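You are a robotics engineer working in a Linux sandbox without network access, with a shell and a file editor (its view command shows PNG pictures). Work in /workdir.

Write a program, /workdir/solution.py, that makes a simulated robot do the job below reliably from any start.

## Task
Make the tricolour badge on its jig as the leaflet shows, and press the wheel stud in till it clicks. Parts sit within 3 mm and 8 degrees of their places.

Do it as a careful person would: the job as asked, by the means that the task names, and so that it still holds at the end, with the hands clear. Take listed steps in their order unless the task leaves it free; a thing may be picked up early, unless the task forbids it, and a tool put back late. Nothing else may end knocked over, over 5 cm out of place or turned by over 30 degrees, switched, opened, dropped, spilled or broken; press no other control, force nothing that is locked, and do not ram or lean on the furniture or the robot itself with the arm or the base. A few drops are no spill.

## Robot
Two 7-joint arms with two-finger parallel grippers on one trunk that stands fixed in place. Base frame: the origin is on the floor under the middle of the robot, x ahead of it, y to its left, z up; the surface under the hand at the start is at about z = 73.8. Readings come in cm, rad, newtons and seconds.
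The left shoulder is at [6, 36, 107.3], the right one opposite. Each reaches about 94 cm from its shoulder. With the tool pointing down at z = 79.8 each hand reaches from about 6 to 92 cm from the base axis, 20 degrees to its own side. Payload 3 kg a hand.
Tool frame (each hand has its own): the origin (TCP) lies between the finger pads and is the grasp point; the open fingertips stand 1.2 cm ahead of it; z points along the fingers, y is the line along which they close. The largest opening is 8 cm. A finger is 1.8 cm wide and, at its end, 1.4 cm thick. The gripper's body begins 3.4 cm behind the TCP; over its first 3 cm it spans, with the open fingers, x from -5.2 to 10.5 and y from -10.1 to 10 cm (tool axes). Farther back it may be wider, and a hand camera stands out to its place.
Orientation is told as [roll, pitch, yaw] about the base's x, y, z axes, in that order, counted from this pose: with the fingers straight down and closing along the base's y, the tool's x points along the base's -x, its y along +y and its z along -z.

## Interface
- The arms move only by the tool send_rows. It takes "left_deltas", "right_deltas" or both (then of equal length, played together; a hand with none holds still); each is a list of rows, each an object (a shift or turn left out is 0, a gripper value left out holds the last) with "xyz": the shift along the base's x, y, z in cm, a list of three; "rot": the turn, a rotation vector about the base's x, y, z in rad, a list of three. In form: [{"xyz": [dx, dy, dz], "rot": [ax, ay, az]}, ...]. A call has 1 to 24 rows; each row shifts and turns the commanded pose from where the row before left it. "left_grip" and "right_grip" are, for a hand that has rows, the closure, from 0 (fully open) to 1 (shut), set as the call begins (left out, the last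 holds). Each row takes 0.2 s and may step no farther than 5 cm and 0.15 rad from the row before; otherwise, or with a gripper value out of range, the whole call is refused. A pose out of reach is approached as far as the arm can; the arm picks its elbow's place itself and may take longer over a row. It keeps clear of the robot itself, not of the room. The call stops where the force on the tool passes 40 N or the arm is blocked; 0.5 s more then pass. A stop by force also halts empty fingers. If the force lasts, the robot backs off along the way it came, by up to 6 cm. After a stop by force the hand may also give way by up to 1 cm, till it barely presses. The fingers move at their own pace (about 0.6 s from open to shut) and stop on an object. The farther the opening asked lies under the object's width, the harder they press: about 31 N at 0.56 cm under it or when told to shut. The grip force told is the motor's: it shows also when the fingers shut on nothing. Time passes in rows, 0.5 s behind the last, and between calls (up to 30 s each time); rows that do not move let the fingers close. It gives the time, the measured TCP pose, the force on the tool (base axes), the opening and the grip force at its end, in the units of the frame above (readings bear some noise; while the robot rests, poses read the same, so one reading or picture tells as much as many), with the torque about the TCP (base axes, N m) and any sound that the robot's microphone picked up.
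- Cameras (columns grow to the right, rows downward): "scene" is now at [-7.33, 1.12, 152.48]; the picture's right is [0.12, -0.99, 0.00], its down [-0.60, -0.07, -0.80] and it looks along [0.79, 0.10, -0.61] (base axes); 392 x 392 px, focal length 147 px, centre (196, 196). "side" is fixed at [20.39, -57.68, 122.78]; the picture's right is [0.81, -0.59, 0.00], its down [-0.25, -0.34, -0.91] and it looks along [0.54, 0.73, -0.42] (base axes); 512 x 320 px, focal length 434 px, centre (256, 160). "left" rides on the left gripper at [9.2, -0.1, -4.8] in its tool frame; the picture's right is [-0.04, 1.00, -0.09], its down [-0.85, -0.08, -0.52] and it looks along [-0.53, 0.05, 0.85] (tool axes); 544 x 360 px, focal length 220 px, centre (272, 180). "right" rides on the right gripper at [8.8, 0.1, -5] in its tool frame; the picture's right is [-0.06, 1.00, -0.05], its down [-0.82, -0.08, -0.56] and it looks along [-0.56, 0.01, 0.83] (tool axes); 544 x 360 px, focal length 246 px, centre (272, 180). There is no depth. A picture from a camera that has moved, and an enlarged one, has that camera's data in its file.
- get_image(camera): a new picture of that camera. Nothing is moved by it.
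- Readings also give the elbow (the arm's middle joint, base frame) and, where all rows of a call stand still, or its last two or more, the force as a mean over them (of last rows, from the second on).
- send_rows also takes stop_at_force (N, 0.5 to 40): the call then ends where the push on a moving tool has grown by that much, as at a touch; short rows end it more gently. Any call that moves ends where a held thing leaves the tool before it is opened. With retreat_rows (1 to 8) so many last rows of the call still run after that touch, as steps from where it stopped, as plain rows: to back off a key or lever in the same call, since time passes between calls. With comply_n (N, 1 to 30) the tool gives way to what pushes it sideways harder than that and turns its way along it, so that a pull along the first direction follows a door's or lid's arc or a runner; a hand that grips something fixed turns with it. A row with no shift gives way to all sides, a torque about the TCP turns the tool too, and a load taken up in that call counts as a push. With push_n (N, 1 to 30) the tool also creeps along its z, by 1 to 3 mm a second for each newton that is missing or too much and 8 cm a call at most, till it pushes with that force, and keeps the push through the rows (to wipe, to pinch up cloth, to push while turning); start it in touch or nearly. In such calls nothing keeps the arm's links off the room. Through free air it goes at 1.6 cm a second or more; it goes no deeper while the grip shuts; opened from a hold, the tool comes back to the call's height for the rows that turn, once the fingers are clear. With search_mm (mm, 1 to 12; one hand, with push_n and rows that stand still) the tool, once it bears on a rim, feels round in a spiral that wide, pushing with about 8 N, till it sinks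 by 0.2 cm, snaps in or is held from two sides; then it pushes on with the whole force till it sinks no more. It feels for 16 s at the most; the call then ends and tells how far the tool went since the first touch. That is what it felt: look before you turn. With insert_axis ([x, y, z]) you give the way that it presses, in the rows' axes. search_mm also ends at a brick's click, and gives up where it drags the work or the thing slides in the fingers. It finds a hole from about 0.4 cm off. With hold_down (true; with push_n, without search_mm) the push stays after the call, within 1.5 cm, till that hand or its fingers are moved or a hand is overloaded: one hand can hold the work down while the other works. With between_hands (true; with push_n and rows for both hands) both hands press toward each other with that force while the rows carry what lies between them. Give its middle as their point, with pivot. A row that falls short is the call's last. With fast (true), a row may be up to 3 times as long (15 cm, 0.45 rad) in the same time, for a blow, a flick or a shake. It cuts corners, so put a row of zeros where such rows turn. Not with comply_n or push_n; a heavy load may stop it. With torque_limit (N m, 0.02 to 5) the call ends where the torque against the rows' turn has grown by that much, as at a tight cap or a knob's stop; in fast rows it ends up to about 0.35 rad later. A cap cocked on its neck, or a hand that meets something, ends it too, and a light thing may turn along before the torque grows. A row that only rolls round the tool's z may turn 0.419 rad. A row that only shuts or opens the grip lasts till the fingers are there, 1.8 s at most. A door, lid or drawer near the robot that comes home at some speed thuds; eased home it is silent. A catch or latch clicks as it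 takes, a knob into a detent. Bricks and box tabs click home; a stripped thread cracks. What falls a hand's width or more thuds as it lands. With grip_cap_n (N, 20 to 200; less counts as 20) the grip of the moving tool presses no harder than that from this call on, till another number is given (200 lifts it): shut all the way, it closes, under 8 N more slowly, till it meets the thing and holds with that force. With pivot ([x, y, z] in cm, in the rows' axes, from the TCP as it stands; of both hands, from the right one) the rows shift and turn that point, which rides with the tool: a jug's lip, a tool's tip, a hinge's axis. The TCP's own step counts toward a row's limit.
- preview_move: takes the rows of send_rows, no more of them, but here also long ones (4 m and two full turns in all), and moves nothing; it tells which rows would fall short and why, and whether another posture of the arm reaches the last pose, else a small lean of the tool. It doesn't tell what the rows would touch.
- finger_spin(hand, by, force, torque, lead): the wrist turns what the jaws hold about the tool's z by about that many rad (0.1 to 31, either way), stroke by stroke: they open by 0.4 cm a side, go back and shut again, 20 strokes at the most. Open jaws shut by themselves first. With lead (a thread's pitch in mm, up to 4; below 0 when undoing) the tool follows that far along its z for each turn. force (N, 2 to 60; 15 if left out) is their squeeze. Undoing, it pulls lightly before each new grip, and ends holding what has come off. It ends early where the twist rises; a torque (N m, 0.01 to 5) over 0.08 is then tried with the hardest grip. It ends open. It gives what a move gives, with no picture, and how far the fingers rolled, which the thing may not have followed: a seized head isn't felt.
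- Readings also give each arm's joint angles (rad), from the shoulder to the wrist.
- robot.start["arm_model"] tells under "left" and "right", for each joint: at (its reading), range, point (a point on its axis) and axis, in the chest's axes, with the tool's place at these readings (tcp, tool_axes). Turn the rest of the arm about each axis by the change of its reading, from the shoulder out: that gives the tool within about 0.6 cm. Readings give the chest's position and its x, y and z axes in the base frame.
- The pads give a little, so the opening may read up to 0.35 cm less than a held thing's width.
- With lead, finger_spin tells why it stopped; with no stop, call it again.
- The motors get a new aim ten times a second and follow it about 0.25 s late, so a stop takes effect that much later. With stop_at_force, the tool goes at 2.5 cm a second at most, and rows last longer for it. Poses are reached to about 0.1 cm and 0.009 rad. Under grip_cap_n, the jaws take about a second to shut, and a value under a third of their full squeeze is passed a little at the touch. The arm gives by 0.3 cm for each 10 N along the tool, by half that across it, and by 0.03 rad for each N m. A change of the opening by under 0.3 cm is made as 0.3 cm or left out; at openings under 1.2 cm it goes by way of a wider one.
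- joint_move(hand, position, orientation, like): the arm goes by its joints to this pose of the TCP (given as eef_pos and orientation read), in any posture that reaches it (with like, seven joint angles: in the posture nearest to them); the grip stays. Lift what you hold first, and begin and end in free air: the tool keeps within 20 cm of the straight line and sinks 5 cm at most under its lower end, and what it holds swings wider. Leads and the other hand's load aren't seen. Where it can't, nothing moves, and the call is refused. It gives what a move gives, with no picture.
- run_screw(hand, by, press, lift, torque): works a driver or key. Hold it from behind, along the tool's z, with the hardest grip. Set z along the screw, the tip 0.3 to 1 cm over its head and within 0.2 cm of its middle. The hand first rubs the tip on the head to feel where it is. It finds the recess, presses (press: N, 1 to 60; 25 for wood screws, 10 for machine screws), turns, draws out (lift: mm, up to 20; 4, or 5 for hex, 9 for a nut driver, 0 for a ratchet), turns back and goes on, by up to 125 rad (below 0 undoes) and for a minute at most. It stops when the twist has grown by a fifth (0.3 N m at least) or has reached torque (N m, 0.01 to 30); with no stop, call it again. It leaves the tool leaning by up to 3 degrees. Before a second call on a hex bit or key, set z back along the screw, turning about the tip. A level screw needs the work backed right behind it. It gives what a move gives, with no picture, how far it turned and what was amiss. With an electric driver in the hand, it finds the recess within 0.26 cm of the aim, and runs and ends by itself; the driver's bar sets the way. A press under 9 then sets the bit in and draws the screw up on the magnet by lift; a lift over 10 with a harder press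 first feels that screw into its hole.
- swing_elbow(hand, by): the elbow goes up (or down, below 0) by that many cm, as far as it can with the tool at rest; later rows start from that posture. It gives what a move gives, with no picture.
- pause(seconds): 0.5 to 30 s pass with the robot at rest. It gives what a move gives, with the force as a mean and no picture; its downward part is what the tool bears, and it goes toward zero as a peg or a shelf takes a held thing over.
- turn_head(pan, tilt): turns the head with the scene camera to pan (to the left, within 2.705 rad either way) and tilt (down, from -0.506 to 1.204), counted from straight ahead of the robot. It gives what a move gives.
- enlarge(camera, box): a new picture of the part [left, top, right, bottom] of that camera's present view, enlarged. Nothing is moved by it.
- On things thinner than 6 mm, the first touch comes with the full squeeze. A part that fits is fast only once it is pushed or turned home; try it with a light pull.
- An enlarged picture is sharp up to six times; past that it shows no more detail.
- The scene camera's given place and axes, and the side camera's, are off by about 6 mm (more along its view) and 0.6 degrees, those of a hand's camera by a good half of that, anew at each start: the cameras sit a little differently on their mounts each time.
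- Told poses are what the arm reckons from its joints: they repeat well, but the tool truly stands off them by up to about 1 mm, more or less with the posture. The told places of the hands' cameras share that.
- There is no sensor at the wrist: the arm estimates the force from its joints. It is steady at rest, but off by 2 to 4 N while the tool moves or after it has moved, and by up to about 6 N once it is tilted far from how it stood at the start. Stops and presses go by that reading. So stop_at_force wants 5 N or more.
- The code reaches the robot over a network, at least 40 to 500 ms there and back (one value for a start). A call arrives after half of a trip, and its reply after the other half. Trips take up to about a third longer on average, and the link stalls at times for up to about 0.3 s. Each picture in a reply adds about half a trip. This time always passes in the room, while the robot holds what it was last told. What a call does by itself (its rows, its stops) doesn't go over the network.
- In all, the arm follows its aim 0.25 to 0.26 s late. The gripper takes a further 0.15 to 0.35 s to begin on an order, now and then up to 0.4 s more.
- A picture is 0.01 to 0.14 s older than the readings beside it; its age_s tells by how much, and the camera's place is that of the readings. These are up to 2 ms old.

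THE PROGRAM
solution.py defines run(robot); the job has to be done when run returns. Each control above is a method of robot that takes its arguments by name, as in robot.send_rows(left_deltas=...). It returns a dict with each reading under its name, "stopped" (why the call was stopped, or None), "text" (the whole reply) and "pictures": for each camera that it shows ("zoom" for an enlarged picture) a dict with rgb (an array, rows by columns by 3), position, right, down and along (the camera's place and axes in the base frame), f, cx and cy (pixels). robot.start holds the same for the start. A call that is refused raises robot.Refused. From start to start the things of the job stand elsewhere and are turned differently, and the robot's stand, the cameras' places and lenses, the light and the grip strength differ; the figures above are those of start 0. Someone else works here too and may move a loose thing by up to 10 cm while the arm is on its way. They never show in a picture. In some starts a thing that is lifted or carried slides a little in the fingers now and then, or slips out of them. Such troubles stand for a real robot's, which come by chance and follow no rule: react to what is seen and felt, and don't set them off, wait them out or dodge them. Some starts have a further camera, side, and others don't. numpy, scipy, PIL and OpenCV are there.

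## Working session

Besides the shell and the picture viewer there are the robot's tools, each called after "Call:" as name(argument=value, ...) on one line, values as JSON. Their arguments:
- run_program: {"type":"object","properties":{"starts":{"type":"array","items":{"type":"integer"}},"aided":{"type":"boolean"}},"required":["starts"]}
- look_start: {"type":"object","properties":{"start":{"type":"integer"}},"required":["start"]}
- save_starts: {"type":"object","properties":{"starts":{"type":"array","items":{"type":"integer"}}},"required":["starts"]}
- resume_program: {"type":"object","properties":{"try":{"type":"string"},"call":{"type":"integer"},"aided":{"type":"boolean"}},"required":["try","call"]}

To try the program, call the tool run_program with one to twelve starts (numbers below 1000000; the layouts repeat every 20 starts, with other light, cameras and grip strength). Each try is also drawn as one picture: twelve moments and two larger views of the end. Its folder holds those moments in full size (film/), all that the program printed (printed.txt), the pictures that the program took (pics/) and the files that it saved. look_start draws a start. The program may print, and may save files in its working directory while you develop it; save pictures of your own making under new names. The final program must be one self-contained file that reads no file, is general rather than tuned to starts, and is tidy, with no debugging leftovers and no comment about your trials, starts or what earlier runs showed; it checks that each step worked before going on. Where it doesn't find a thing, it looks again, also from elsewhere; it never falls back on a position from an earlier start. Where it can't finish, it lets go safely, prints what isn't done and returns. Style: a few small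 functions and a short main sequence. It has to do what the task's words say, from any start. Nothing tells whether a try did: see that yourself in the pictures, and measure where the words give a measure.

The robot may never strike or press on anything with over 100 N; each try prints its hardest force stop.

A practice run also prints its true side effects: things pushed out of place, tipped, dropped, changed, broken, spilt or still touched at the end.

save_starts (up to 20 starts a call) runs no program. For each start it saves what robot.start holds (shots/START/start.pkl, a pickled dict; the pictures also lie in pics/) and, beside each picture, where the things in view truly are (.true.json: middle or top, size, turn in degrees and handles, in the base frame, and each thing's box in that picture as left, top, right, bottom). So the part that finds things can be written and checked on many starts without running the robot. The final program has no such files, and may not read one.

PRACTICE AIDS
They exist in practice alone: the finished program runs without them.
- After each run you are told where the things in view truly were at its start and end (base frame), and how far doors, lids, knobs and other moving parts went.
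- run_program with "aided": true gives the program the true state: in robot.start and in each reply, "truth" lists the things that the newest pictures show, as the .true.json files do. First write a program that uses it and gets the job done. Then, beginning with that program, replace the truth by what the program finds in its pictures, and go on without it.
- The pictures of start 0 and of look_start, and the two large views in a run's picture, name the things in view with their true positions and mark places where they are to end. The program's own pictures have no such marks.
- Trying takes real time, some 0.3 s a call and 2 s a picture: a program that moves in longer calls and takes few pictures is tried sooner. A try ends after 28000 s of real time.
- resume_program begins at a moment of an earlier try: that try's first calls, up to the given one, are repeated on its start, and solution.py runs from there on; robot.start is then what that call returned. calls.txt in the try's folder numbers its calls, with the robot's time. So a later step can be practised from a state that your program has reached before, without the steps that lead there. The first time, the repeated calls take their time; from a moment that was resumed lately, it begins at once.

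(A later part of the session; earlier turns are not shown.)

```bash
cd /workdir && cat src/e_bench.py src/f_job.py dev/debug.py
```

```text
# ---------------------------------------------------------------- what stands where


class Bench:
    """The two arms, and what is known about the things on the table."""

    def __init__(self, robot):
        self.arms = [Arm(robot, name) for name in ("left", "right")]
        self.table = 73.8
        self.jig = Thing("jig", jig_shape(), "walnut", headings(3))
        self.boards = [Thing("tail board", tail_board_shape(), "wood", headings(3), level=0.9),
                       Thing("rosette board", rosette_board_shape(), "wood", headings(3), level=1.5)]
        self.parts = badge_parts(self.jig)
        self.scenery = []
        self.on_jig = {self.jig: np.eye(4)}

    def loose(self, but=None):
        return [(part.shape, part.pose) for part in self.parts
                if part is not but and part.pose is not None and part not in self.on_jig]

    def relief(self, but=None):
        fixtures = [(thing.shape, thing.pose) for thing in (self.jig, *self.boards) if thing.pose is not None]
        return Relief(self.table, self.scenery + fixtures + self.loose(but))

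    def seats(self, part):
        return [self.jig.pose @ self.on_jig[part.support] @ seat for seat in part.seats]

    def free_seats(self, part):
        taken = [self.jig.pose @ offset for other, offset in self.on_jig.items() if other.name == part.name]
        return [seat for seat in self.seats(part) if all(part.apart(seat, frame) > 2 for frame in taken)]

    def note(self, thing, frame):
        """Keeps a pose that was seen, if any, and tells whether there was one."""
        if frame is None:
            return False
        if thing is self.jig:
            self.table = frame[2, 3] - JIG_HEIGHT
        if thing in self.boards:
            frame[2, 3] = self.table
        if thing is self.parts[-1]:
            frame = frame @ turned(z=np.arctan2(-frame[2, 1], -frame[2, 0]))
        thing.pose = frame
        return True

    def join(self, part):
        """From now on the part counts as a piece of the jig."""
        self.on_jig[part] = offset = inverse(self.jig.pose) @ part.pose
        self.jig.shape = Shape(self.jig.shape.solids + [(c, apply(offset, solid)) for c, solid in part.shape.solids])


def travel(bench, arm, goal, part=None, held=None):
    """Takes the hand, and the part that it holds, to the goal over all that stands between."""
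    give_way(bench, arm)
    relief, points = bench.relief(part), hand_points(round(arm.gap, 1), 1.0)
    if part:
        load = apply(held, part.shape.points[::5])
        points = np.concatenate([points, load + unit(load - load.mean(0)) * [1, 1, 0]])
    start = arm.tool
    needed = max(p[2, 3] - relief.clearance(p, points) for p in arm.path(start, goal, 0.7, 0.06))
    top = max(needed + (1.2 if part else 3.0), min(start[2, 3], goal[2, 3]))
    corners = [raised(end, top - end[2, 3]) for end in (start, goal) if top > end[2, 3] + 0.2]
    arm.move(*corners, goal, shift=2.5 if part else 4.0)


def give_way(bench, busy=None):
    """Parks every arm but the busy one."""
    for arm in bench.arms:
        if arm is not busy and distance(arm.tool, arm.home) > 3:
            arm.move(raised(arm.tool, max(bench.table + 16 - arm.tool[2, 3], 0)), arm.home, shift=4.5)


def look_out(bench, focus, yaw=0.0):
    """Takes the nearer hand above a place on the table; returns it and its wide view."""
    place = pose((*focus[:2], bench.table), (0, 0, yaw))
    goal = place @ shifted(-9, 0, 26) @ DOWN
    arm = min(bench.arms, key=lambda arm: np.linalg.norm(goal[:3, 3] - arm.shoulder))
    give_way(bench, arm)
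    arm.move(raised(arm.tool, max(bench.table + 16 - arm.tool[2, 3], 0)), goal, shift=4.5)
    return arm, arm.look(apply(place, level(arc(24, np.arange(8) * 45 * DEG), 0)), 0, bench.scenery)


def measure(bench, arm, thing, guess, radius):
    """Looks closely for a thing within that radius of a guess."""
    view = arm.look(apply(guess, thing.shape.vertices), radius)
    return follow(thing.shape, guess, thing.attitudes, view, radius, thing.slack)


def spot(bench, arm, wide, thing, least):
    """Looks closely at the patches of a wide view that are at least that much like the thing."""
    others = bench.loose(thing) + [(part.shape, bench.jig.pose @ offset) for part, offset in list(bench.on_jig.items())[1:]]
    for guess in itertools.islice(propose(thing, wide, others, bench.table, least), 3):
        if bench.note(thing, measure(bench, arm, thing, guess, 1.8)):
            return True
    return False


def find(bench, thing):
    """Looks for a thing where it was, then from more and more places. Returns the view that shows it."""
    centre = np.array([66.0, 1.0]) if bench.jig.pose is None else bench.jig.middle()[:2]
    places = [centre + step for step in ((0, 0), (0, 20), (0, -20), (-16, 0), (-8, 36), (-8, -36))]
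    if thing.pose is not None:
        places.insert(0, thing.middle()[:2])
    for yaw, focus in itertools.product((0, 0.6), places):
        arm, wide = look_out(bench, focus, -yaw * np.sign(focus[1]))
        near = focus is places[0] and thing.pose is not None
        if near and bench.note(thing, measure(bench, arm, thing, thing.pose, 3)) or spot(bench, arm, wide, thing, 0.2):
            return wide
    raise Setback(f"the {thing.name} is nowhere to be seen")


def leaflet_in(wide, bench):
    """The leaning leaflet as an obstacle, found by its white foot behind the jig."""
    foot = Thing("leaflet", Shape([("white", box(0, 2, -21, 21, 0, 1))]), "white", headings(2, -22, 23), level=0.3)
    slabs = [("white", box(0.53 * z - 0.2, 19.3, -21.5, 21.5, z, z + 0.5)) for z in np.arange(0, 26.5, 0.5)]
    near = [guess for guess in propose(foot, wide, [], bench.table, 0.15) if distance(guess, bench.jig.pose) < 28]
    return [(Shape(slabs, 9), raised(guess, 0.2)) for guess in near[:1]]


def trays_in(wide, bench):
    """Large blue patches as obstacles."""
    places, rgb, sight = from_above(wide, [], bench.table)
    patches = cv2.findContours((likeness(rgb, "teal") * sight > 0.5).astype(np.uint8), cv2.RETR_EXTERNAL, cv2.CHAIN_APPROX_SIMPLE)[0]
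    hulls = [cv2.convexHull(patch)[:, 0] for patch in patches if cv2.contourArea(patch) * MAP_CELL ** 2 > 50]
    return [(Shape([("teal", prism(places[hull[:, 1], hull[:, 0], :2], 0, 11))], 9), shifted(z=bench.table)) for hull in hulls]


def survey(bench):
    """Calibrates the cameras, then finds the jig and what lies on either side of it."""
    for arm in bench.arms:
        arm.calibrate()
    bench.scenery += leaflet_in(find(bench, bench.jig), bench)
    for side in (-19, 19):
        arm, wide = look_out(bench, bench.jig.middle() + [0, side, 0])
        bench.scenery += trays_in(wide, bench)
        beyond = Shape([("table", box(-30, 40, *sorted((0.2 * side, -4 * side)), -2, -1.9))], 9)
        wide.blockers.append((beyond, pose(bench.jig.middle())))
        for thing in bench.boards + bench.parts:
            if thing.pose is None:
                spot(bench, arm, wide, thing, 0.33)


# ---------------------------------------------------------------- planning

SPARE = 1.0  # by how much the fingers are opened wider than a part
Plan = namedtuple("Plan", "cost arm grip goal")


def crowding(relief, part, start, grip):
    """How tight it is round the fingers at a grip; infinite if the hand would meet something."""
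    tool = raised(start @ grip.frame, np.clip(-relief.clearance(start, part.shape.vertices), 0, 0.1))
    tight = [relief.clearance(tool, hand_points(grip.width + SPARE, margin)) < 0 for margin in (0.1, 0.4, 0.8)]
    return np.inf if tight[0] else 2.0 * tight[1] + 0.5 * tight[2]


def plans(bench, relief, part, start, goals):
    """Ways to take a part from its start to one of the goals, the easiest first."""
    found = []
    for grip in part.grips:
        pick, cost = start @ grip.frame, grip.cost + crowding(relief, part, start, grip)
        for arm in bench.arms:
            if cost + arm.strain(pick) == np.inf:
                continue
            efforts = [arm.strain(goal @ grip.frame) + 0.2 * abs(arm.coordinates(goal @ grip.frame)[5] - arm.coordinates(pick)[5])
                       for goal in goals]
            for k in np.argsort(efforts):
                if efforts[k] < np.inf and relief.clearance(goals[k] @ grip.frame, hand_points(grip.width + 0.3)) > -0.03:
                    found.append(Plan(cost + arm.strain(pick) + efforts[k], arm, grip, goals[k]))
                    break
    return sorted(found, key=lambda plan: plan.cost)


def reachable_plan(bench, part, goals):
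    for plan in plans(bench, bench.relief(part), part, part.pose, goals)[:12]:
        give_way(bench, plan.arm)
        pick, place = part.pose @ plan.grip.frame, plan.goal @ plan.grip.frame
        if plan.arm.reaches(raised(pick, 7), pick, raised(place, 5), place):
            return plan
    return None


def rest_poses(bench, part):
    """Ways to lay a part on a free spot in front of the jig."""
    relief, ground = bench.relief(part), lattice(0.5, (-7, 7), (-7, 7), (0, 0.1))
    spots = [pose((bench.jig.middle()[0] - x, y, bench.table)) for x in (20, 24) for y in (0, -8, 8, -16, 16, -24, 24)]
    spot = max(spots, key=lambda spot: min(relief.clearance(spot, ground), -0.1))
    lying = part.attitudes[0] @ pose(-part.shape.middle)
    lying = raised(lying, 0.1 - apply(lying, part.shape.vertices)[:, 2].min())
    return [spot @ turn @ lying for turn in headings(30)]


def detour_plan(bench, part):
    """A way to lay the part down where it can be taken afresh and brought to its seat."""
    relief, goals = bench.relief(part), [seat @ part.release for seat in bench.free_seats(part)]
    onward = [(rest, plan.cost) for rest in rest_poses(bench, part) for plan in plans(bench, relief, part, rest, goals)[:1]]
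    return reachable_plan(bench, part, [rest for rest, _ in sorted(onward, key=score_of)[:4]])


# ---------------------------------------------------------------- handling


def pick(bench, part, plan):
    """Checks from close by that the part is still there, and grips it."""
    arm, grip, planned = plan.arm, plan.grip, part.pose
    travel(bench, arm, raised(planned @ grip.frame, 5))
    arm.set_gap(grip.width + SPARE)
    if not bench.note(part, measure(bench, arm, part, planned, 1.0)):
        raise Setback("it isn't where it was")
    tool = part.pose @ grip.frame
    if distance(planned, part.pose) > 1 or arm.strain(tool) + crowding(bench.relief(part), part, part.pose, grip) == np.inf:
        raise Setback("it needs another grip")
    way_out = unit(UP - tool[2, 1] * tool[:3, 1])
    arm.move(pose(3 * way_out) @ tool, shift=1.5)
    if not arm.feel(tool, 0.4) and distance(arm.tool, tool) > 0.3:
        raise Setback("the fingers met something")
    arm.set_gap(0)
    if abs(arm.gap - grip.width) > 0.45:
        raise Setback("the fingers didn't get it")
    held = inverse(arm.tool) @ part.pose
    arm.move(pose(1.5 * way_out) @ arm.tool, shift=0.6)
    return held


def check_hold(arm, part, held):
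    """The part's pose in the tool frame, as the camera sees it now."""
    guess = arm.tool @ held
    swung = [arm.tool @ turned(y=a * DEG) @ held for a in range(-60, 61, 4)]
    seen = follow(part.shape, guess, [pose(-frame[:3, 3]) @ frame for frame in swung],
                  arm.look(apply(guess, part.shape.vertices), 0.6), 1.0)
    if seen is None:
        raise Setback("it isn't in the fingers")
    return inverse(arm.tool) @ seen


def check_jig(bench, arm, blockers=()):
    view = arm.look(apply(bench.jig.pose, box(-5, 4, -4, 4, 0, 2).reshape(-1, 3)), 0, blockers)
    if not bench.note(bench.jig, follow(bench.jig.shape, bench.jig.pose, bench.jig.attitudes, view, 1.0, (1, 1, 1, 0.005, 0.005, 0.3))):
        raise Setback("the jig isn't where it was")
    return view


def line_up(bench, arm, part, held, goal):
    """Brings the held part just above its goal, which is given in the jig's frame, measuring both as it nears."""
    def tool_at(height):
        return raised(bench.jig.pose @ goal @ inverse(held), height)

    eye_height = (tool_at(0) @ arm.mount)[2, 3] - bench.seats(part)[0][2, 3]
    travel(bench, arm, tool_at(max(2.5, 5.5 - eye_height)), part, held)
    for _ in range(5):
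        held = check_hold(arm, part, held)
        if (arm.tool @ arm.mount)[2, 3] > bench.seats(part)[0][2, 3] + 4:
            check_jig(bench, arm, [(part.shape, arm.tool @ held)])
        if part.apart(arm.tool @ held, tool_at(part.entry + 0.3) @ held) < 0.25:
            arm.move(tool_at(part.entry - 0.1), shift=0.3)
            return held
        arm.move(tool_at(part.entry + 1.0), tool_at(part.entry + 0.3), shift=1.0)
    raise Setback("it keeps shifting")


def insert(bench, arm, part, held, goal):
    """Lowers the held part onto its pin or into its hole, till the camera shows it there."""
    goal = inverse(bench.jig.pose) @ goal
    for _ in range(3):
        held = line_up(bench, arm, part, held, goal)
        arm.feel(bench.jig.pose @ goal @ inverse(held), 0.12)
        held = check_hold(arm, part, held)
        part.pose = arm.tool @ held
        if part.apart(part.pose, bench.jig.pose @ goal) < 0.25:
            return
    raise Setback("it doesn't go in")


def lay_down(bench, arm, part, held, goal):
    travel(bench, arm, raised(goal @ inverse(held), 2), part, held)
    held = check_hold(arm, part, held)
    arm.feel(goal @ inverse(held), 0.2)
    part.pose = arm.tool @ held


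def let_go(arm):
    arm.set_gap(arm.gap + 0.6)
    arm.move(raised(arm.tool, 1.2), raised(arm.tool, 5), shift=0.8)


def on_seat(bench, part):
    """Whether the part lies on its seat; the stud may still stand proud of it."""
    for seat in bench.free_seats(part):
        x, y, z = apply(inverse(seat) @ part.pose, part.anchor) - part.anchor
        turn = step_between(seat, part.pose)[3:] / DEG
        if part is bench.parts[-1]:
            return np.hypot(x, y) < 0.4 and z < 1.7 and part.pose[2, 2] > np.cos(10 * DEG)
        if np.hypot(x, y) < 0.2 and abs(z) < 0.15 and np.hypot(*turn[:2]) < 3 and abs(turn[2]) < 8:
            return True
    return False


def move_part(bench, part):
    """Takes a part to its seat, or else to a spot from which that can be done, and looks at how it lies."""
    direct = reachable_plan(bench, part, [seat @ part.release for seat in bench.free_seats(part)])
    plan = direct or detour_plan(bench, part)
    if not plan:
        raise Setback("no hand can get at it")
    held = pick(bench, part, plan)
    (insert if direct else lay_down)(bench, plan.arm, part, held, plan.goal)
    let_go(plan.arm)
    inspect(bench, plan.arm, part, direct)


def inspect(bench, arm, part, on_jig):
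    eye = (arm.tool @ arm.mount)[2, 3]
    if eye < part.pose[2, 3] + 6:
        arm.move(raised(arm.tool, part.pose[2, 3] + 7 - eye))
    if on_jig:
        check_jig(bench, arm, [(part.shape, part.pose)])
    guess = part.pose @ inverse(part.release) if on_jig else part.pose
    if not bench.note(part, measure(bench, arm, part, guess, 1.0)):
        raise Setback("it isn't where it was put")


def install(bench, part):
    lost = part.pose is None
    for _ in range(8):
        try:
            if lost:
                find(bench, part)
            lost = False
            if not on_seat(bench, part):
                move_part(bench, part)
            if on_seat(bench, part):
                return
        except Setback as setback:
            print(f"{part.name}: {setback}; trying again")
            lost = True
            for arm in bench.arms:
                if distance(arm.tool, arm.home) > 3:
                    let_go(arm)
    raise Setback(f"the {part.name} isn't in its place")


def press(bench, stud):
    """Presses the stud with the shut fingertips till it clicks."""
    for force in (28, 34, 38):
        tools = [pose(apply(stud.pose, (0, 0, 0.8))) @ turn @ DOWN @ shifted(z=-1.2) for turn in headings(30)]
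        relief = bench.relief(stud)
        arm, tool = min(((arm, tool) for arm in bench.arms for tool in tools if relief.clearance(tool, hand_points(0)) > 0.5),
                        key=lambda option: option[0].strain(option[1]))
        travel(bench, arm, raised(tool, 3))
        arm.set_gap(0)
        arm.move(raised(tool, 0.4), shift=1.0)
        arm.feel(raised(tool, bench.seats(stud)[0][2, 3] - stud.pose[2, 3] - 1.3), 0.15, force)
        clicked = "click" in arm.reading["text"]
        arm.move(raised(tool, 4), shift=1.0)
        inspect(bench, arm, stud, True)
        if clicked and stud.pose[2, 3] < bench.seats(stud)[0][2, 3] + 0.2:
            return
    raise Setback("the stud hasn't clicked in")


def run(robot):
    bench = Bench(robot)
    try:
        survey(bench)
        for part in bench.parts[:-1]:
            install(bench, part)
            bench.join(part)
        install(bench, bench.parts[-1])
        press(bench, bench.parts[-1])
        print("The badge is made and its stud has clicked in.")
    except Setback as setback:
        print(f"Not done: {setback}.")
    give_way(bench)


# ---- development hooks
import pickle as _pk, time as _tm, traceback as _tb, sys as _sys
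np.set_printoptions(suppress=True, linewidth=200, precision=2)
_S = dict(n=0, log=[], t0=_tm.time(), scores=[], truth={})
def _p(T):
    return f"{T[:3,3]} tilt {np.arccos(np.clip(abs(T[2,2]),0,1))/DEG:.1f}{'' if T[2,2]>0 else 'v'} yaw {np.arctan2(T[1,0],T[0,0])/DEG:.1f}"
def _wrap(name, after=None, before=None, owner=None):
    f = getattr(owner, name) if owner else globals()[name]
    def g(*a, **k):
        if before: before(*a, **k)
        r = f(*a, **k)
        if after: after(r, *a, **k)
        return r
    setattr(owner, name, g) if owner else globals().__setitem__(name, g)
_wrap('best_pose', lambda r, *a, **k: _S['scores'].append(r))
def _follow(r, shape, guess, attitudes, view, *a, **k):
    _S['n'] += 1; fits = _S['scores']; T = max(fits, key=score_of)[0] if r is None else r; b = _S['bench']
    name = next((t.name for t in [b.jig, *b.boards, *b.parts] if t.shape is shape), '?')
    who = [f.name for f in _tb.extract_stack() if f.name not in ('g', '_follow', 'measure')][-2:]
    print(f"  #{_S['n']:03d} {'/'.join(who)} {name}: {np.array([f[1] for f in fits])} {'NONE ' if r is None else ''}{_p(T)} d {step_between(guess, T)[:3]}")
    try: cv2.imwrite(f"o{_S['n']:03d}.jpg", overlay(view, [(shape, T)], s=1.5, crop=False)[..., ::-1])
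    except Exception as e: print('overlay', e)
    _S['log'].append(dict(n=_S['n'], name=name, who=who, guess=guess, T=T, cam=view.camera, call=_S.get('pic'), scores=[f[1] for f in fits], args=a, tool=view.blockers[0][1], gap=_S.get('gap'),
                          extra=[(next((t.name for t in b.parts if t.shape is s), '?'), f) for s, f in view.blockers[1:]], on_jig=[(p.name, o) for p, o in b.on_jig.items()]))
_wrap('follow', _follow, lambda *a, **k: _S['scores'].clear())
def _send(r, arm, rows, **k):
    d = arm.reading; h = arm.name
    snd = [l for l in d['text'].split('\n') if any(w in l.lower() for w in ('sound', 'click', 'thud', 'heard'))]
    if r or k or snd: print(f"     [{_S['calls']}] t={d['time']} {h} {len(rows)} rows {k} -> {np.array(d[h+'_eef_pos'])} F {d[h+'_ft_force']} gap {arm.gap} {'STOP '+r[:110] if r else ''} {snd or ''}")
_wrap('send', _send, owner=Arm)
_wrap('look', lambda r, arm, *a, **k: _S.update(gap=arm.gap, pic=_S['calls']), owner=Arm)
_wrap('feel', lambda r, arm, goal, *a, **k: print('     feel error', step_between(goal, arm.tool)*[1,1,1,57,57,57]), owner=Arm)
_wrap('calibrate', lambda r, arm, *a: print('calibrated', arm.name, round(_S['scores'][-1][1], 2), arm.correction[:3, 3]), owner=Arm)
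_wrap('__init__', lambda r, b, *a: _S.update(bench=b), owner=Bench)
def _plan(r, bench, part, goals, *a):
    if r: print(f"PLAN [{_S['calls']}] {part.name} {r.arm.name} cost {r.cost:.2f} grip {r.grip.frame[:3,3]} w {r.grip.width} c {r.grip.cost:.2f} pick {r.arm.coordinates(part.pose @ r.grip.frame)} place {r.arm.coordinates(r.goal @ r.grip.frame)} real {_tm.time()-_S['t0']:.0f}")
    else: print('PLAN none', part.name)
_wrap('reachable_plan', _plan)
def _seat(r, bench, part):
    seat = min(bench.seats(part), key=lambda s: part.apart(s, part.pose))
    if distance(seat, part.pose) < 3: print(f"SEAT {part.name} {r} {apply(inverse(seat) @ part.pose, part.anchor) - part.anchor} {step_between(seat, part.pose)[3:]/DEG}")
_wrap('on_seat', _seat)
_wrap('leaflet_in', lambda r, *a: print('leaflet', [_p(f) for s, f in r]))
class _Robot:
    def __init__(s, r): s._r = r; _S['calls'] = 0
    def __getattr__(s, n):
        f = getattr(s._r, n)
        if n in ('start', 'Refused'): return f
        def g(**k):
            _S['calls'] += 1; r = f(**k)
            if n == 'preview_move' and 'fall short' in r['text']: print('     preview', r['text'][:200])
            return r
        return g
_run = run
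def run(robot):
    robot = _Robot(robot)
    try: _run(robot)
    except Exception: _tb.print_exc(file=_sys.stdout); raise
    finally: _pk.dump(_S['log'], open('log.pkl', 'wb'))
    b = _S['bench']; print('real', round(_tm.time()-_S['t0']), 'cpu', round(_tm.process_time()))
    if b.jig.pose is not None:
        h = b.relief().heights; cv2.imwrite('relief.png', np.clip((h - b.table)*45, 0, 255).astype('u1').T[::-1, ::-1])
```

```bash
cd /workdir && grep -n "" runs/006_start21/printed.txt | sed -n 1,140p | cut -c1-230
```

```text
1:     [1] t=0.9 left 1 rows {'grip_cap_n': 20, 'left_grip': 0.0} -> [ 56.6   22.25 106.35] F [-0.4, 0.5, -0.9] gap 7.99  
2:calibrated left 0.42 [0.25 0.02 0.01]
3:     [4] t=4.0 right 1 rows {'grip_cap_n': 20, 'right_grip': 0.0} -> [ 56.14 -22.89 104.  ] F [1.5, -0.6, -0.8] gap 7.99  
4:calibrated right 0.43 [-0.3  -0.68  0.19]
5:  #001 find/spot jig: [0.36 0.63] [69.    1.57 78.05] tilt 0.3 yaw -13.9 d [ 9.27 -2.77  0.92]
6:leaflet ['[83.25  0.07 74.6 ] tilt 0.0 yaw -4.0']
7:  #002 survey/spot tail board: [0.23 0.34] NONE [ 64.34 -18.66  74.55] tilt 0.0 yaw 174.5 d [-0.16  0.84 -0.05]
8:  #003 survey/spot rosette board: [0.32 0.54] [ 64.54 -16.69  74.53] tilt 0.0 yaw -5.5 d [0.54 0.06 0.28]
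9:  #004 survey/spot white tail: [0.15 0.33] NONE [ 75.33 -48.8   76.8 ] tilt 6.4 yaw -5.5 d [-1.74  4.3   0.35]
10:  #005 survey/spot orange tail: [0.18 0.37] NONE [74.26 -4.43 73.44] tilt 32.9 yaw -22.4 d [10.71 -0.93 -3.01]
11:  #006 survey/spot fan: [0.29 0.59] [ 55.64 -11.    76.43] tilt 0.4 yaw -5.5 d [0.01 0.25 0.18]
12:  #007 survey/spot fan: [0.25 0.54] [ 62.41 -11.66  76.45] tilt 0.7 yaw -5.4 d [0.03 0.09 0.21]
13:  #008 survey/spot fan: [0.51 0.51] [ 69.2  -12.3   76.43] tilt 0.4 yaw -5.5 d [0.07 0.2  0.19]
14:  #009 survey/spot large rosette: [0.36 0.56] [ 53.53 -23.96  76.11] tilt 0.3 yaw 5.1 d [ 0.28  0.04 -0.41]
15:  #010 survey/spot small rosette: [0.56] [ 65.52 -21.61  76.39] tilt 0.5 yaw -6.4 d [ 0.02  0.14 -0.13]
16:  #011 survey/spot wheel stud: [0.46 0.62] [ 70.82 -28.54  75.66] tilt 69.6 yaw -49.4 d [ 0.59 -0.37 -1.24]
17:  #012 survey/spot tail board: [0.2  0.52] [65.07 21.26 74.45] tilt 0.0 yaw -7.5 d [ 0.32  0.01 -0.15]
18:  #013 survey/spot back: [0.15 0.55] [75.15 14.46 75.93] tilt 23.6 yaw -49.2 d [ 0.78 -1.17 -0.34]
19:  #014 survey/spot green tail: [0.65] [56.35 28.38 75.9 ] tilt 17.1 yaw 164.2 d [-0.36  0.41 -0.54]
20:  #015 survey/spot white tail: [0.72] [65.56 22.11 76.64] tilt 1.5 yaw -3.2 d [ 0.11 -0.39  0.2 ]
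21:  #016 survey/spot orange tail: [0.17 0.74] [64.22 16.51 76.49] tilt 1.8 yaw -8.0 d [ 9.26 -1.96  0.04]
22:PLAN [31] back left cost 1.68 grip [-0.3  -0.06  1.21] w 5.36 c 1.45 pick [75.4  14.66 77.14 -0.17  0.19 -0.57] place [68.69  1.58 79.34 -0.01 -0.26 -0.03] real 44
23:     [33] t=50.1 left 1 rows {'grip_cap_n': 20, 'left_grip': 0.20499999999999996} -> [75.38 14.64 82.03] F [0.8, 1.5, 0.8] gap 6.51  
24:  #017 move_part/pick back: [0.66] [75.23 14.67 76.04] tilt 23.7 yaw -49.2 d [0.08 0.21 0.1 ]
25:     [36] t=53.9 left 8 rows {'stop_at_force': 8} -> [75.43 14.87 77.18] F [1.1, 2.0, 1.0] gap 6.51  
26:     feel error [-0.05 -0.   -0.06  0.05  0.02 -0.09]
27:     [37] t=55.6 left 1 rows {'grip_cap_n': 20, 'left_grip': 1.0} -> [75.42 14.87 77.16] F [1.1, 2.0, 0.8] gap 5.22  
28:  #018 line_up/check_hold back: [0.67] [69.06  1.62 80.75] tilt 0.1 yaw -14.4 d [-0.02 -0.01 -0.02]
29:  #019 line_up/check_jig jig: [0.64] [69.07  1.76 78.07] tilt 0.4 yaw -13.7 d [0.07 0.18 0.02]
30:  #020 line_up/check_hold back: [0.68] [69.05  1.67 79.19] tilt 0.4 yaw -13.6 d [ 0.01  0.01 -0.03]
31:  #021 line_up/check_jig jig: [0.64] [69.08  1.76 78.06] tilt 0.4 yaw -13.3 d [ 0.01 -0.   -0.01]
32:     [46] t=65.7 left 7 rows {'stop_at_force': 8} -> [68.76  1.76 79.69] F [-0.8, 1.4, -0.2] gap 5.22 STOP stopped in row 7 (left hand): the force on the tool changed by as much as was asked; the commanded pose now li 
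33:     feel error [-0.02  0.01  0.39 -0.22 -0.01  0.16]
34:  #022 insert/check_hold back: [0.68] [69.07  1.77 78.59] tilt 1.0 yaw -13.8 d [-0.   -0.    0.06]
35:  #023 line_up/check_hold back: [0.67] [69.07  1.78 80.68] tilt 0.6 yaw -13.3 d [-0.   -0.06 -0.01]
36:  #024 line_up/check_jig jig: [0.67] [69.08  1.73 78.08] tilt 0.4 yaw -13.6 d [ 0.   -0.03  0.02]
37:  #025 line_up/check_hold back: [0.68] [69.09  1.73 79.25] tilt 0.6 yaw -13.8 d [-0.02  0.06 -0.04]
38:  #026 line_up/check_jig jig: [0.67] [69.09  1.74 78.09] tilt 0.4 yaw -13.3 d [0.   0.01 0.01]
39:     [55] t=73.5 left 7 rows {'stop_at_force': 8} -> [68.75  1.71 79.61] F [0.2, -0.4, 0.1] gap 5.18 STOP stopped in row 7 (left hand): the force on the tool changed by as much as was asked; the commanded pose now li 
40:     feel error [-0.07 -0.01  0.29  0.03 -0.48  0.33]
41:  #027 insert/check_hold back: [0.68] [69.    1.72 78.52] tilt 1.0 yaw -13.9 d [-0.02 -0.02  0.05]
42:  #028 line_up/check_hold back: [0.67] [69.13  1.79 80.72] tilt 0.5 yaw -13.4 d [ 0.01  0.   -0.03]
43:  #029 line_up/check_jig jig: [0.67] [69.11  1.73 78.05] tilt 0.4 yaw -13.6 d [ 0.03 -0.01 -0.04]
44:  #030 line_up/check_hold back: [0.68] [69.18  1.69 79.23] tilt 0.5 yaw -13.5 d [-0.01 -0.    0.  ]
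45:  #031 line_up/check_jig jig: [0.66] [69.12  1.74 78.05] tilt 0.4 yaw -13.4 d [0. 0. 0.]
46:     [64] t=81.1 left 7 rows {'stop_at_force': 8} -> [68.9   1.71 79.79] F [1.6, 0.7, 0.8] gap 5.18 STOP stopped in row 7 (left hand): the force on the tool changed by as much as was asked; the commanded pose now li 
47:     feel error [ 0.01 -0.01  0.54 -0.14 -0.13 -0.16]
48:  #032 insert/check_hold back: [0.67] [69.11  1.71 78.65] tilt 0.1 yaw -13.6 d [-0.02 -0.01 -0.02]
49:back: it doesn't go in; trying again
50:     [66] t=82.7 left 1 rows {'grip_cap_n': 20, 'left_grip': 0.2775000000000001} -> [68.9   1.7  79.79] F [1.6, 0.7, 1.0] gap 5.77  
51:  #033 install/find back: [0.52 0.52] [68.92  1.64 78.15] tilt 0.4 yaw -14.5 d [-0.19 -0.07 -0.51]
52:SEAT back False [-0.17 -0.14  0.09] [-0.35  0.23 -1.17]
53:PLAN [71] back left cost 0.11 grip [0.   0.   1.25] w 5.36 c 0.10 pick [68.93  1.64 79.4   0.    0.01 -0.25] place [69.12  1.73 79.38  0.01  0.   -0.23] real 90
54:     [73] t=93.3 left 1 rows {'grip_cap_n': 20, 'left_grip': 0.20499999999999996} -> [68.88  1.62 84.44] F [-0.7, 0.7, -0.5] gap 6.4  
55:  #034 move_part/pick back: [0.59] [69.01  1.75 78.12] tilt 0.3 yaw -14.6 d [ 0.09  0.11 -0.03]
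56:     [76] t=97.3 left 8 rows {'stop_at_force': 8} -> [69.03  1.73 79.31] F [-1.5, 1.0, 1.1] gap 6.4  
57:     feel error [ 0.02 -0.02 -0.06  0.41  0.04 -0.04]
58:     [77] t=98.8 left 1 rows {'grip_cap_n': 20, 'left_grip': 1.0} -> [69.02  1.71 79.33] F [-0.5, 0.1, 1.6] gap 5.33  
59:  #035 line_up/check_hold back: [0.65] [69.14  1.69 80.64] tilt 0.4 yaw -13.1 d [ 0.03 -0.06 -0.  ]
60:  #036 line_up/check_jig jig: [0.75] [69.04  1.69 78.12] tilt 0.3 yaw -14.1 d [-0.07 -0.04  0.07]
61:  #037 line_up/check_hold back: [0.63] [69.01  1.71 79.41] tilt 0.3 yaw -14.0 d [-0.03  0.02  0.01]
62:  #038 line_up/check_jig jig: [0.83] [69.03  1.69 78.12] tilt 0.2 yaw -14.0 d [-0.01 -0.   -0.01]
63:     [86] t=107.6 left 7 rows {'stop_at_force': 8} -> [69.03  1.64 79.8 ] F [-1.1, 0.2, 2.2] gap 5.33 STOP stopped in row 7 (left hand): the force on the tool changed by as much as was asked; the commanded pose now li 
64:     feel error [-0.   -0.06  0.39 -0.22 -0.05  0.08]
65:  #039 insert/check_hold back: [0.65] [69.04  1.62 78.59] tilt 1.2 yaw -13.9 d [ 0.02 -0.01  0.  ]
66:  #040 line_up/check_hold back: [0.64] [69.05  1.73 80.7 ] tilt 0.4 yaw -14.0 d [ 0.01  0.   -0.  ]
67:  #041 line_up/check_jig jig: [0.77] [69.06  1.7  78.11] tilt 0.2 yaw -14.0 d [ 0.03  0.01 -0.  ]
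68:  #042 line_up/check_hold back: [0.65] [69.01  1.66 79.37] tilt 0.5 yaw -14.0 d [ 0.   -0.02 -0.02]
69:  #043 line_up/check_jig jig: [0.87] [69.04  1.7  78.11] tilt 0.1 yaw -13.9 d [-0.02 -0.01 -0.01]
70:     [95] t=115.7 left 7 rows {'stop_at_force': 8} -> [68.96  1.72 79.37] F [0.6, 1.4, -0.1] gap 5.33  
71:     feel error [-0.07 -0.   -0.04  0.08 -0.   -0.  ]
72:  #044 insert/check_hold back: [0.65] [68.99  1.74 78.16] tilt 0.1 yaw -14.0 d [0.02 0.04 0.02]
73:     [97] t=117.7 left 1 rows {'grip_cap_n': 20, 'left_grip': 0.25875000000000004} -> [68.96  1.72 79.37] F [0.7, 1.4, 0.0] gap 5.92  
74:  #045 inspect/check_jig jig: [0.52 0.64] [69.05  1.72 78.06] tilt 0.2 yaw -13.6 d [ 0.01  0.03 -0.05]
75:  #046 move_part/inspect back: [0.59] [68.98  1.73 78.12] tilt 0.3 yaw -14.0 d [-0.01 -0.01  0.03]
76:SEAT back True [-0.07 -0.01  0.06] [-0.12  0.08 -0.36]
77:PLAN none green tail
78:PLAN none green tail
79:green tail: no hand can get at it; trying again
80:     [101] t=122.8 left 1 rows {'grip_cap_n': 20, 'left_grip': 0.18500000000000005} -> [69.02  1.71 84.35] F [-0.9, 1.9, -0.8] gap 6.51  
81:  #047 install/find green tail: [0.75] [56.35 28.23 76.11] tilt 6.1 yaw 164.6 d [-0.   -0.15  0.2 ]
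82:     preview left hand would fall short: row 3, 4, 5, 6, 7 (row 3: joint 2, 7 at its end (1 is at the shoulder); short by 1.4 cm and 0.209 rad; another posture of the arm reaches the last pose)
83:     preview left hand would fall short: row 3, 4, 5, 6, 7 (row 3: joint 2, 7 at its end (1 is at the shoulder); short by 1.3 cm and 0.209 rad; another posture of the arm reaches the last pose)
84:     preview left hand would fall short: row 3, 4, 5, 6, 7 (row 3: joint 7 at its end (1 is at the shoulder); short by 1.3 cm and 0.192 rad; another posture of the arm reaches the last pose)
85:     preview left hand would fall short: row 3, 4, 5, 6, 7 (row 3: joint 7 at its end (1 is at the shoulder); short by 1.3 cm and 0.192 rad; another posture of the arm reaches the last pose)
86:PLAN none green tail
87:PLAN [110] green tail left cost 3.34 grip [-5.7   0.    1.15] w 2.0 c 0.10 pick [61.8  26.59 77.31  0.1  -0.04 -0.27] place [43.49 -0.86 75.87  0.   -0.   -2.09] real 126
88:     [112] t=133.9 left 1 rows {'grip_cap_n': 20, 'left_grip': 0.625} -> [61.78 26.63 82.35] F [-0.7, -0.5, 0.2] gap 3.03  
89:  #048 move_part/pick green tail: [0.72] [56.25 28.28 76.31] tilt 0.9 yaw 164.6 d [-0.09  0.05  0.2 ]
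90:     [115] t=137.8 left 8 rows {'stop_at_force': 8} -> [61.77 26.77 77.53] F [-0.7, 2.1, 1.1] gap 3.03  
91:     feel error [ 0.03 -0.01  0.03 -0.06  0.24  0.12]
92:     [116] t=139.7 left 1 rows {'grip_cap_n': 20, 'left_grip': 1.0} -> [61.76 26.77 77.49] F [0.4, 1.7, -0.3] gap 1.89  
93:  #049 lay_down/check_hold green tail: [0.72] [46.28  4.03 76.76] tilt 0.8 yaw 59.4 d [ 0.02 -0.07  0.06]
94:     [120] t=149.0 left 11 rows {'stop_at_force': 8} -> [43.48 -0.86 75.88] F [-0.4, 0.5, 1.8] gap 1.89 STOP stopped in row 11 (left hand): the force on the tool changed by as much as was asked; the commanded pose now l 
95:     feel error [-0.04 -0.02  0.06  0.24 -0.16 -0.06]
96:     [121] t=150.3 left 1 rows {'grip_cap_n': 20, 'left_grip': 0.68875} -> [43.48 -0.86 75.89] F [-1.6, 0.3, 0.5] gap 2.52  
97:  #050 move_part/inspect green tail: [0.7] [46.23  4.09 74.56] tilt 0.6 yaw 60.1 d [-0.08  0.04 -0.24]
98:PLAN [124] green tail left cost 0.85 grip [-5.7   0.    1.28] w 2.0 c 0.62 pick [43.39 -0.84 75.88 -0.01 -0.    1.05] place [60.12  0.6  80.22  0.    0.09  0.  ] real 146
99:     [126] t=159.8 left 1 rows {'grip_cap_n': 20, 'left_grip': 0.625} -> [43.5  -0.91 80.87] F [1.0, 1.1, 0.9] gap 3.0  
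100:  #051 move_part/pick green tail: [0.75] [46.24  4.1  74.63] tilt 0.1 yaw 60.1 d [0.02 0.   0.07]
101:     [129] t=163.6 left 8 rows {'stop_at_force': 8} -> [43.38 -0.82 75.88] F [0.6, 0.2, 1.7] gap 3.0  
102:     feel error [-0.03  0.03 -0.03  0.33  0.3  -0.04]
103:     [130] t=165.3 left 1 rows {'grip_cap_n': 20, 'left_grip': 1.0} -> [43.39 -0.82 75.89] F [1.1, -0.4, 1.8] gap 1.92  
104:  #052 line_up/check_hold green tail: [0.73] [65.71  0.57 80.64] tilt 6.7 yaw -0.4 d [ 0.   -0.04 -0.28]
105:  #053 line_up/check_jig jig: [0.61] [69.1   1.64 78.02] tilt 0.2 yaw -13.5 d [ 0.05 -0.08 -0.03]
106:  #054 line_up/check_hold green tail: [0.67] [65.69  0.44 79.62] tilt 5.2 yaw 0.1 d [-0.07  0.03 -0.01]
107:  #055 line_up/check_jig jig: [0.63] [69.09  1.64 78.05] tilt 0.2 yaw -13.5 d [-0.01 -0.01  0.03]
108:     [139] t=175.5 left 6 rows {'stop_at_force': 8} -> [60.14  0.52 80.32] F [0.1, 1.3, 0.2] gap 1.92  
109:     feel error [-0.04  0.03  0.01  0.03  0.11  0.  ]
110:  #056 insert/check_hold green tail: [0.74] [65.74  0.54 78.43] tilt 4.8 yaw 0.1 d [ 0.06 -0.01  0.02]
111:     [141] t=177.5 left 1 rows {'grip_cap_n': 20, 'left_grip': 0.685} -> [60.13  0.53 80.32] F [0.2, 1.3, 0.3] gap 2.52  
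112:  #057 inspect/check_jig jig: [0.6] [69.11  1.66 78.01] tilt 0.2 yaw -13.6 d [ 0.02  0.03 -0.04]
113:  #058 move_part/inspect green tail: [0.78] [65.69  0.55 78.38] tilt 0.3 yaw 0.1 d [-0.04  0.01  0.03]
114:SEAT green tail True [-0.05  0.01  0.08] [0.14 0.04 0.09]
115:PLAN [145] white tail left cost 0.14 grip [-5.7   0.    1.15] w 2.0 c 0.10 pick [59.89 22.4  77.88  0.02  0.01 -0.06] place [60.31  3.84 80.04  0.02  0.09 -0.24] real 172
116:     [147] t=184.4 left 1 rows {'grip_cap_n': 20, 'left_grip': 0.625} -> [59.9  22.33 82.9 ] F [1.7, 1.0, -0.1] gap 3.0  
117:  #059 move_part/pick white tail: [0.77] [65.63 22.18 76.52] tilt 0.3 yaw -3.2 d [ 0.06  0.07 -0.13]
118:     [150] t=188.2 left 8 rows {'stop_at_force': 8} -> [59.91 22.4  77.63] F [0.3, 0.6, 1.7] gap 3.0  
119:     feel error [-0.02 -0.1  -0.04  0.1   0.1  -0.18]
120:     [151] t=189.7 left 1 rows {'grip_cap_n': 20, 'left_grip': 1.0} -> [59.9  22.41 77.63] F [-0.3, 0.7, 1.8] gap 1.89  
121:  #060 line_up/check_hold white tail: [0.79] [65.66  2.47 80.87] tilt 5.1 yaw -13.9 d [-0.07 -0.12 -0.03]
122:  #061 line_up/check_jig jig: [0.68] [69.11  1.65 78.  ] tilt 0.1 yaw -13.7 d [-0.   -0.01 -0.02]
123:  #062 line_up/check_hold white tail: [0.8] [65.77  2.49 79.46] tilt 5.1 yaw -13.9 d [ 0.03  0.03 -0.05]
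124:  #063 line_up/check_jig jig: [0.66] [69.1   1.65 78.01] tilt 0.0 yaw -13.8 d [-0.01  0.    0.01]
125:     [160] t=199.6 left 6 rows {'stop_at_force': 8} -> [60.24  3.9  80.11] F [-0.1, 2.0, 0.4] gap 1.89  
126:     feel error [-0.05  0.02  0.06  0.09  0.03  0.21]
127:  #064 insert/check_hold white tail: [0.81] [65.66  2.55 78.48] tilt 4.9 yaw -14.0 d [-0.    0.02  0.05]
128:     [162] t=201.3 left 1 rows {'grip_cap_n': 20, 'left_grip': 0.68875} -> [60.24  3.89 80.1 ] F [0.5, 2.1, 0.2] gap 2.52  
129:  #065 inspect/check_jig jig: [0.58] [69.11  1.66 78.01] tilt 0.1 yaw -13.8 d [ 0.01  0.01 -0.  ]
130:  #066 move_part/inspect white tail: [0.81] [65.61  2.54 78.5 ] tilt 0.5 yaw -14.0 d [-0.05 -0.01  0.1 ]
131:SEAT white tail False [-0.11  0.01  0.21] [0.01 0.34 0.2 ]
132:SEAT white tail False [-0.11  0.01  0.21] [0.01 0.34 0.2 ]
133:PLAN [166] white tail left cost 2.22 grip [-4.6   0.    1.28] w 2.0 c 1.72 pick [61.16  3.66 79.81 -0.    0.01 -0.24] place [61.39  3.61 80.05  0.02  0.09 -0.25] real 200
134:     [168] t=206.7 left 1 rows {'grip_cap_n': 20, 'left_grip': 0.625} -> [61.17  3.64 84.9 ] F [0.6, 0.8, 1.7] gap 3.0  
135:  #067 move_part/pick white tail: [0.81] [65.61  2.57 78.5 ] tilt 0.4 yaw -14.0 d [-0.    0.02  0.  ]
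136:white tail: it needs another grip; trying again
137:     [170] t=208.1 left 1 rows {'grip_cap_n': 20, 'left_grip': 0.55} -> [61.17  3.64 84.89] F [0.6, 0.8, 1.6] gap 3.59  
138:  #068 install/find white tail: [0.77] [65.49  2.44 78.7 ] tilt 5.1 yaw -14.1 d [-0.13 -0.12  0.2 ]
139:SEAT white tail False [-0.21 -0.12  0.41] [ 5.04 -1.58  0.06]
140:PLAN none white tail
```

```bash
cd /workdir && ls runs/006_start21 | head -100 | tr '\n' ' '; cat dev/mont.py; cat dev/draw.py; cat dev/lib.py | head -30; cat dev/io_.py; sed -n 140,170p runs/006_start21/printed.txt | cut -c1-400
```

```text
calls.txt film film.png log.pkl o001.jpg o002.jpg o003.jpg o004.jpg o005.jpg o006.jpg o007.jpg o008.jpg o009.jpg o010.jpg o011.jpg o012.jpg o013.jpg o014.jpg o015.jpg o016.jpg o017.jpg o018.jpg o019.jpg o020.jpg o021.jpg o022.jpg o023.jpg o024.jpg o025.jpg o026.jpg o027.jpg o028.jpg o029.jpg o030.jpg o031.jpg o032.jpg o033.jpg o034.jpg o035.jpg o036.jpg o037.jpg o038.jpg o039.jpg o040.jpg o041.jpg o042.jpg o043.jpg o044.jpg o045.jpg o046.jpg o047.jpg o048.jpg o049.jpg o050.jpg o051.jpg o052.jpg o053.jpg o054.jpg o055.jpg o056.jpg o057.jpg o058.jpg o059.jpg o060.jpg o061.jpg o062.jpg o063.jpg o064.jpg o065.jpg o066.jpg o067.jpg o068.jpg o069.jpg o070.jpg o071.jpg o072.jpg o073.jpg pics printed.txt relief.png solution.py import sys
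from PIL import Image
# usage: mont.py out cols scale rot files...
out, cols, sc, rot = sys.argv[1], int(sys.argv[2]), float(sys.argv[3]), int(sys.argv[4])
ims = [Image.open(f).convert('RGB') for f in sys.argv[5:]]
ims = [i.rotate(rot).resize((int(i.width*sc), int(i.height*sc)), Image.LANCZOS) for i in ims]
w = max(i.width for i in ims); h = max(i.height for i in ims)
M = Image.new('RGB', (w*cols, h*((len(ims)+cols-1)//cols)))
for k, i in enumerate(ims): M.paste(i, (k % cols*w, k//cols*h))
M.save(out)
def overlay(view, items, s=2, crop=True, size=None, gamma=.75):
    im = cv2.resize((255*(view.rgb/255)**gamma).astype('u1'), None, fx=s, fy=s, interpolation=cv2.INTER_CUBIC); U = []
    for k, (sh, T) in enumerate(items):
        idx = visible_edges(sh, T, view)
        u = (view.project(apply(T, sh.points[idx]) + getattr(view, 'off', 0))+.5)*s-.5; U.append(u)
        for p in u: cv2.circle(im, tuple((p*16).round().astype(int).tolist()), 14, [(255, 0, 255), (0, 255, 255), (255, 255, 0)][k % 3], -1, cv2.LINE_AA, 4)
    U = np.concatenate(U) if U else []
    if crop and len(U):
        a = np.maximum(U.min(0)-25, 0).astype(int); b = (U.max(0)+25).astype(int); im = im[a[1]:b[1], a[0]:b[0]]
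    if size:
        k = min(size[0]/im.shape[1], size[1]/im.shape[0]); im = cv2.resize(im, None, fx=k, fy=k, interpolation=cv2.INTER_AREA if k < 1 else cv2.INTER_CUBIC)
    return np.ascontiguousarray(im[::-1, ::-1])
import os; os.environ['OPENBLAS_NUM_THREADS']='1'
import sys
sys.path.insert(0, '/workdir/dev')
from io_ import load
from ortho import mont
exec(open('/workdir/src/a_geometry.py').read()); exec(open('/workdir/src/b_shapes.py').read()); exec(open('/workdir/dev/shapes_p.py').read().replace('pleats(', 'pleats_p(')); exec(open('/workdir/src/c_vision.py').read())
exec(open('/workdir/dev/draw.py').read())
def fit_dims(make, dims, free, groups, reaches=(.12, .08, .06, .04, .03, .03), view_slack=.04, fixed_pose=False):
    """groups: list of [pose, views]. Each view gets its own small 2D shift."""
    from scipy.optimize import least_squares
    dims = dict(dims); d0 = np.array([dims[k] for k in free])
    for reach in reaches:
        sh = make(**dims)
        dP = []
        for k in free:
            V = make(**{**dims, k: dims[k]+1e-4}).vertices
            dP.append((V[sh.edges[:, 0]]*(1-sh.share) + V[sh.edges[:, 1]]*sh.share - sh.points)/1e-4)
        dP = np.array(dP)
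        nv = sum(len(g[1]) for g in groups); N = len(free) + 6*len(groups) + 3*nv
        J, E, W = [], [], []; iv = 0
        for gi, (T, views) in enumerate(groups):
            for v in views:
                if not hasattr(v, 'off'): v.off = np.zeros(3)
                idx = visible_edges(sh, T, v); P = sh.points[idx]
                found, ac, w = match_edges(v, apply(T, P)+v.off, sh.tangents[idx] @ T[:3, :3].T, reach)
                sc = v.scale(apply(T, sh.middle))
                f = lambda T, P, o=0: ((v.project(apply(T, P)+v.off+o)-found)*ac).sum(1)/sc
                e = f(T, P); j = np.zeros((len(e), N))
                for k in range(len(free)): j[:, k] = (f(T, P+1e-4*dP[k][idx])-e)/1e-4
                for k in range(6): j[:, len(free)+6*gi+k] = (f(nudged(T, 1e-4*np.eye(6)[k]), P)-e)/1e-4
import json, numpy as np
from PIL import Image
def load(n):
    n = n[:-4] if n.endswith('.png') else n
    p = {k: (np.array(v) if isinstance(v, list) else v) for k, v in json.load(open(n+'.json')).items()}
    p['rgb'] = np.array(Image.open(n+'.png').convert('RGB')); return p
PLAN none white tail
PLAN none white tail
white tail: no hand can get at it; trying again
     [175] t=214.3 left 1 rows {'grip_cap_n': 20, 'left_grip': 0.47625000000000006} -> [ 52.06   3.74 100.53] F [-0.4, 1.0, 0.3] gap 4.22  
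  #069 install/find white tail: [0.78] [65.49  2.45 78.68] tilt 5.8 yaw -14.2 d [ 0.    0.01 -0.02]
SEAT white tail False [-0.21 -0.12  0.39] [ 5.62 -1.9   0.02]
PLAN none white tail
PLAN none white tail
white tail: no hand can get at it; trying again
     [180] t=220.3 left 1 rows {'grip_cap_n': 20, 'left_grip': 0.3975000000000001} -> [ 51.96   3.54 100.54] F [-0.5, 0.1, 0.4] gap 4.81  
  #070 install/find white tail: [0.77] [65.48  2.44 78.67] tilt 5.9 yaw -14.2 d [-0.01 -0.01 -0.01]
SEAT white tail False [-0.22 -0.13  0.39] [ 5.71 -2.    0.  ]
PLAN none white tail
PLAN none white tail
white tail: no hand can get at it; trying again
     [185] t=226.2 left 1 rows {'grip_cap_n': 20, 'left_grip': 0.3237500000000001} -> [ 51.93   3.5  100.51] F [-1.6, 0.3, 0.6] gap 5.4  
  #071 install/find white tail: [0.76] [65.48  2.43 78.69] tilt 5.5 yaw -14.2 d [ 0.01 -0.    0.02]
SEAT white tail False [-0.21 -0.13  0.4 ] [ 5.35 -1.8   0.01]
PLAN none white tail
PLAN none white tail
white tail: no hand can get at it; trying again
     [190] t=232.2 left 1 rows {'grip_cap_n': 20, 'left_grip': 0.25} -> [ 51.89   3.57 100.55] F [0.2, 2.1, 0.4] gap 5.99  
  #072 install/find white tail: [0.77] [65.47  2.45 78.69] tilt 5.1 yaw -14.1 d [-0.02  0.02  0.  ]
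SEAT white tail False [-0.23 -0.12  0.41] [ 5.01 -1.73  0.06]
PLAN none white tail
PLAN none white tail
white tail: no hand can get at it; trying again
     [195] t=238.3 left 1 rows {'grip_cap_n': 20, 'left_grip': 0.17625000000000002} -> [ 51.91   3.57 100.61] F [-0.9, 0.0, 0.4] gap 6.59  
  #073 install/find white tail: [0.77] [65.48  2.44 78.68] tilt 5.5 yaw -14.2 d [ 0.01 -0.01 -0.01]
SEAT white tail False [-0.22 -0.13  0.39] [ 5.37 -1.92  0.02]
PLAN none white tail
```

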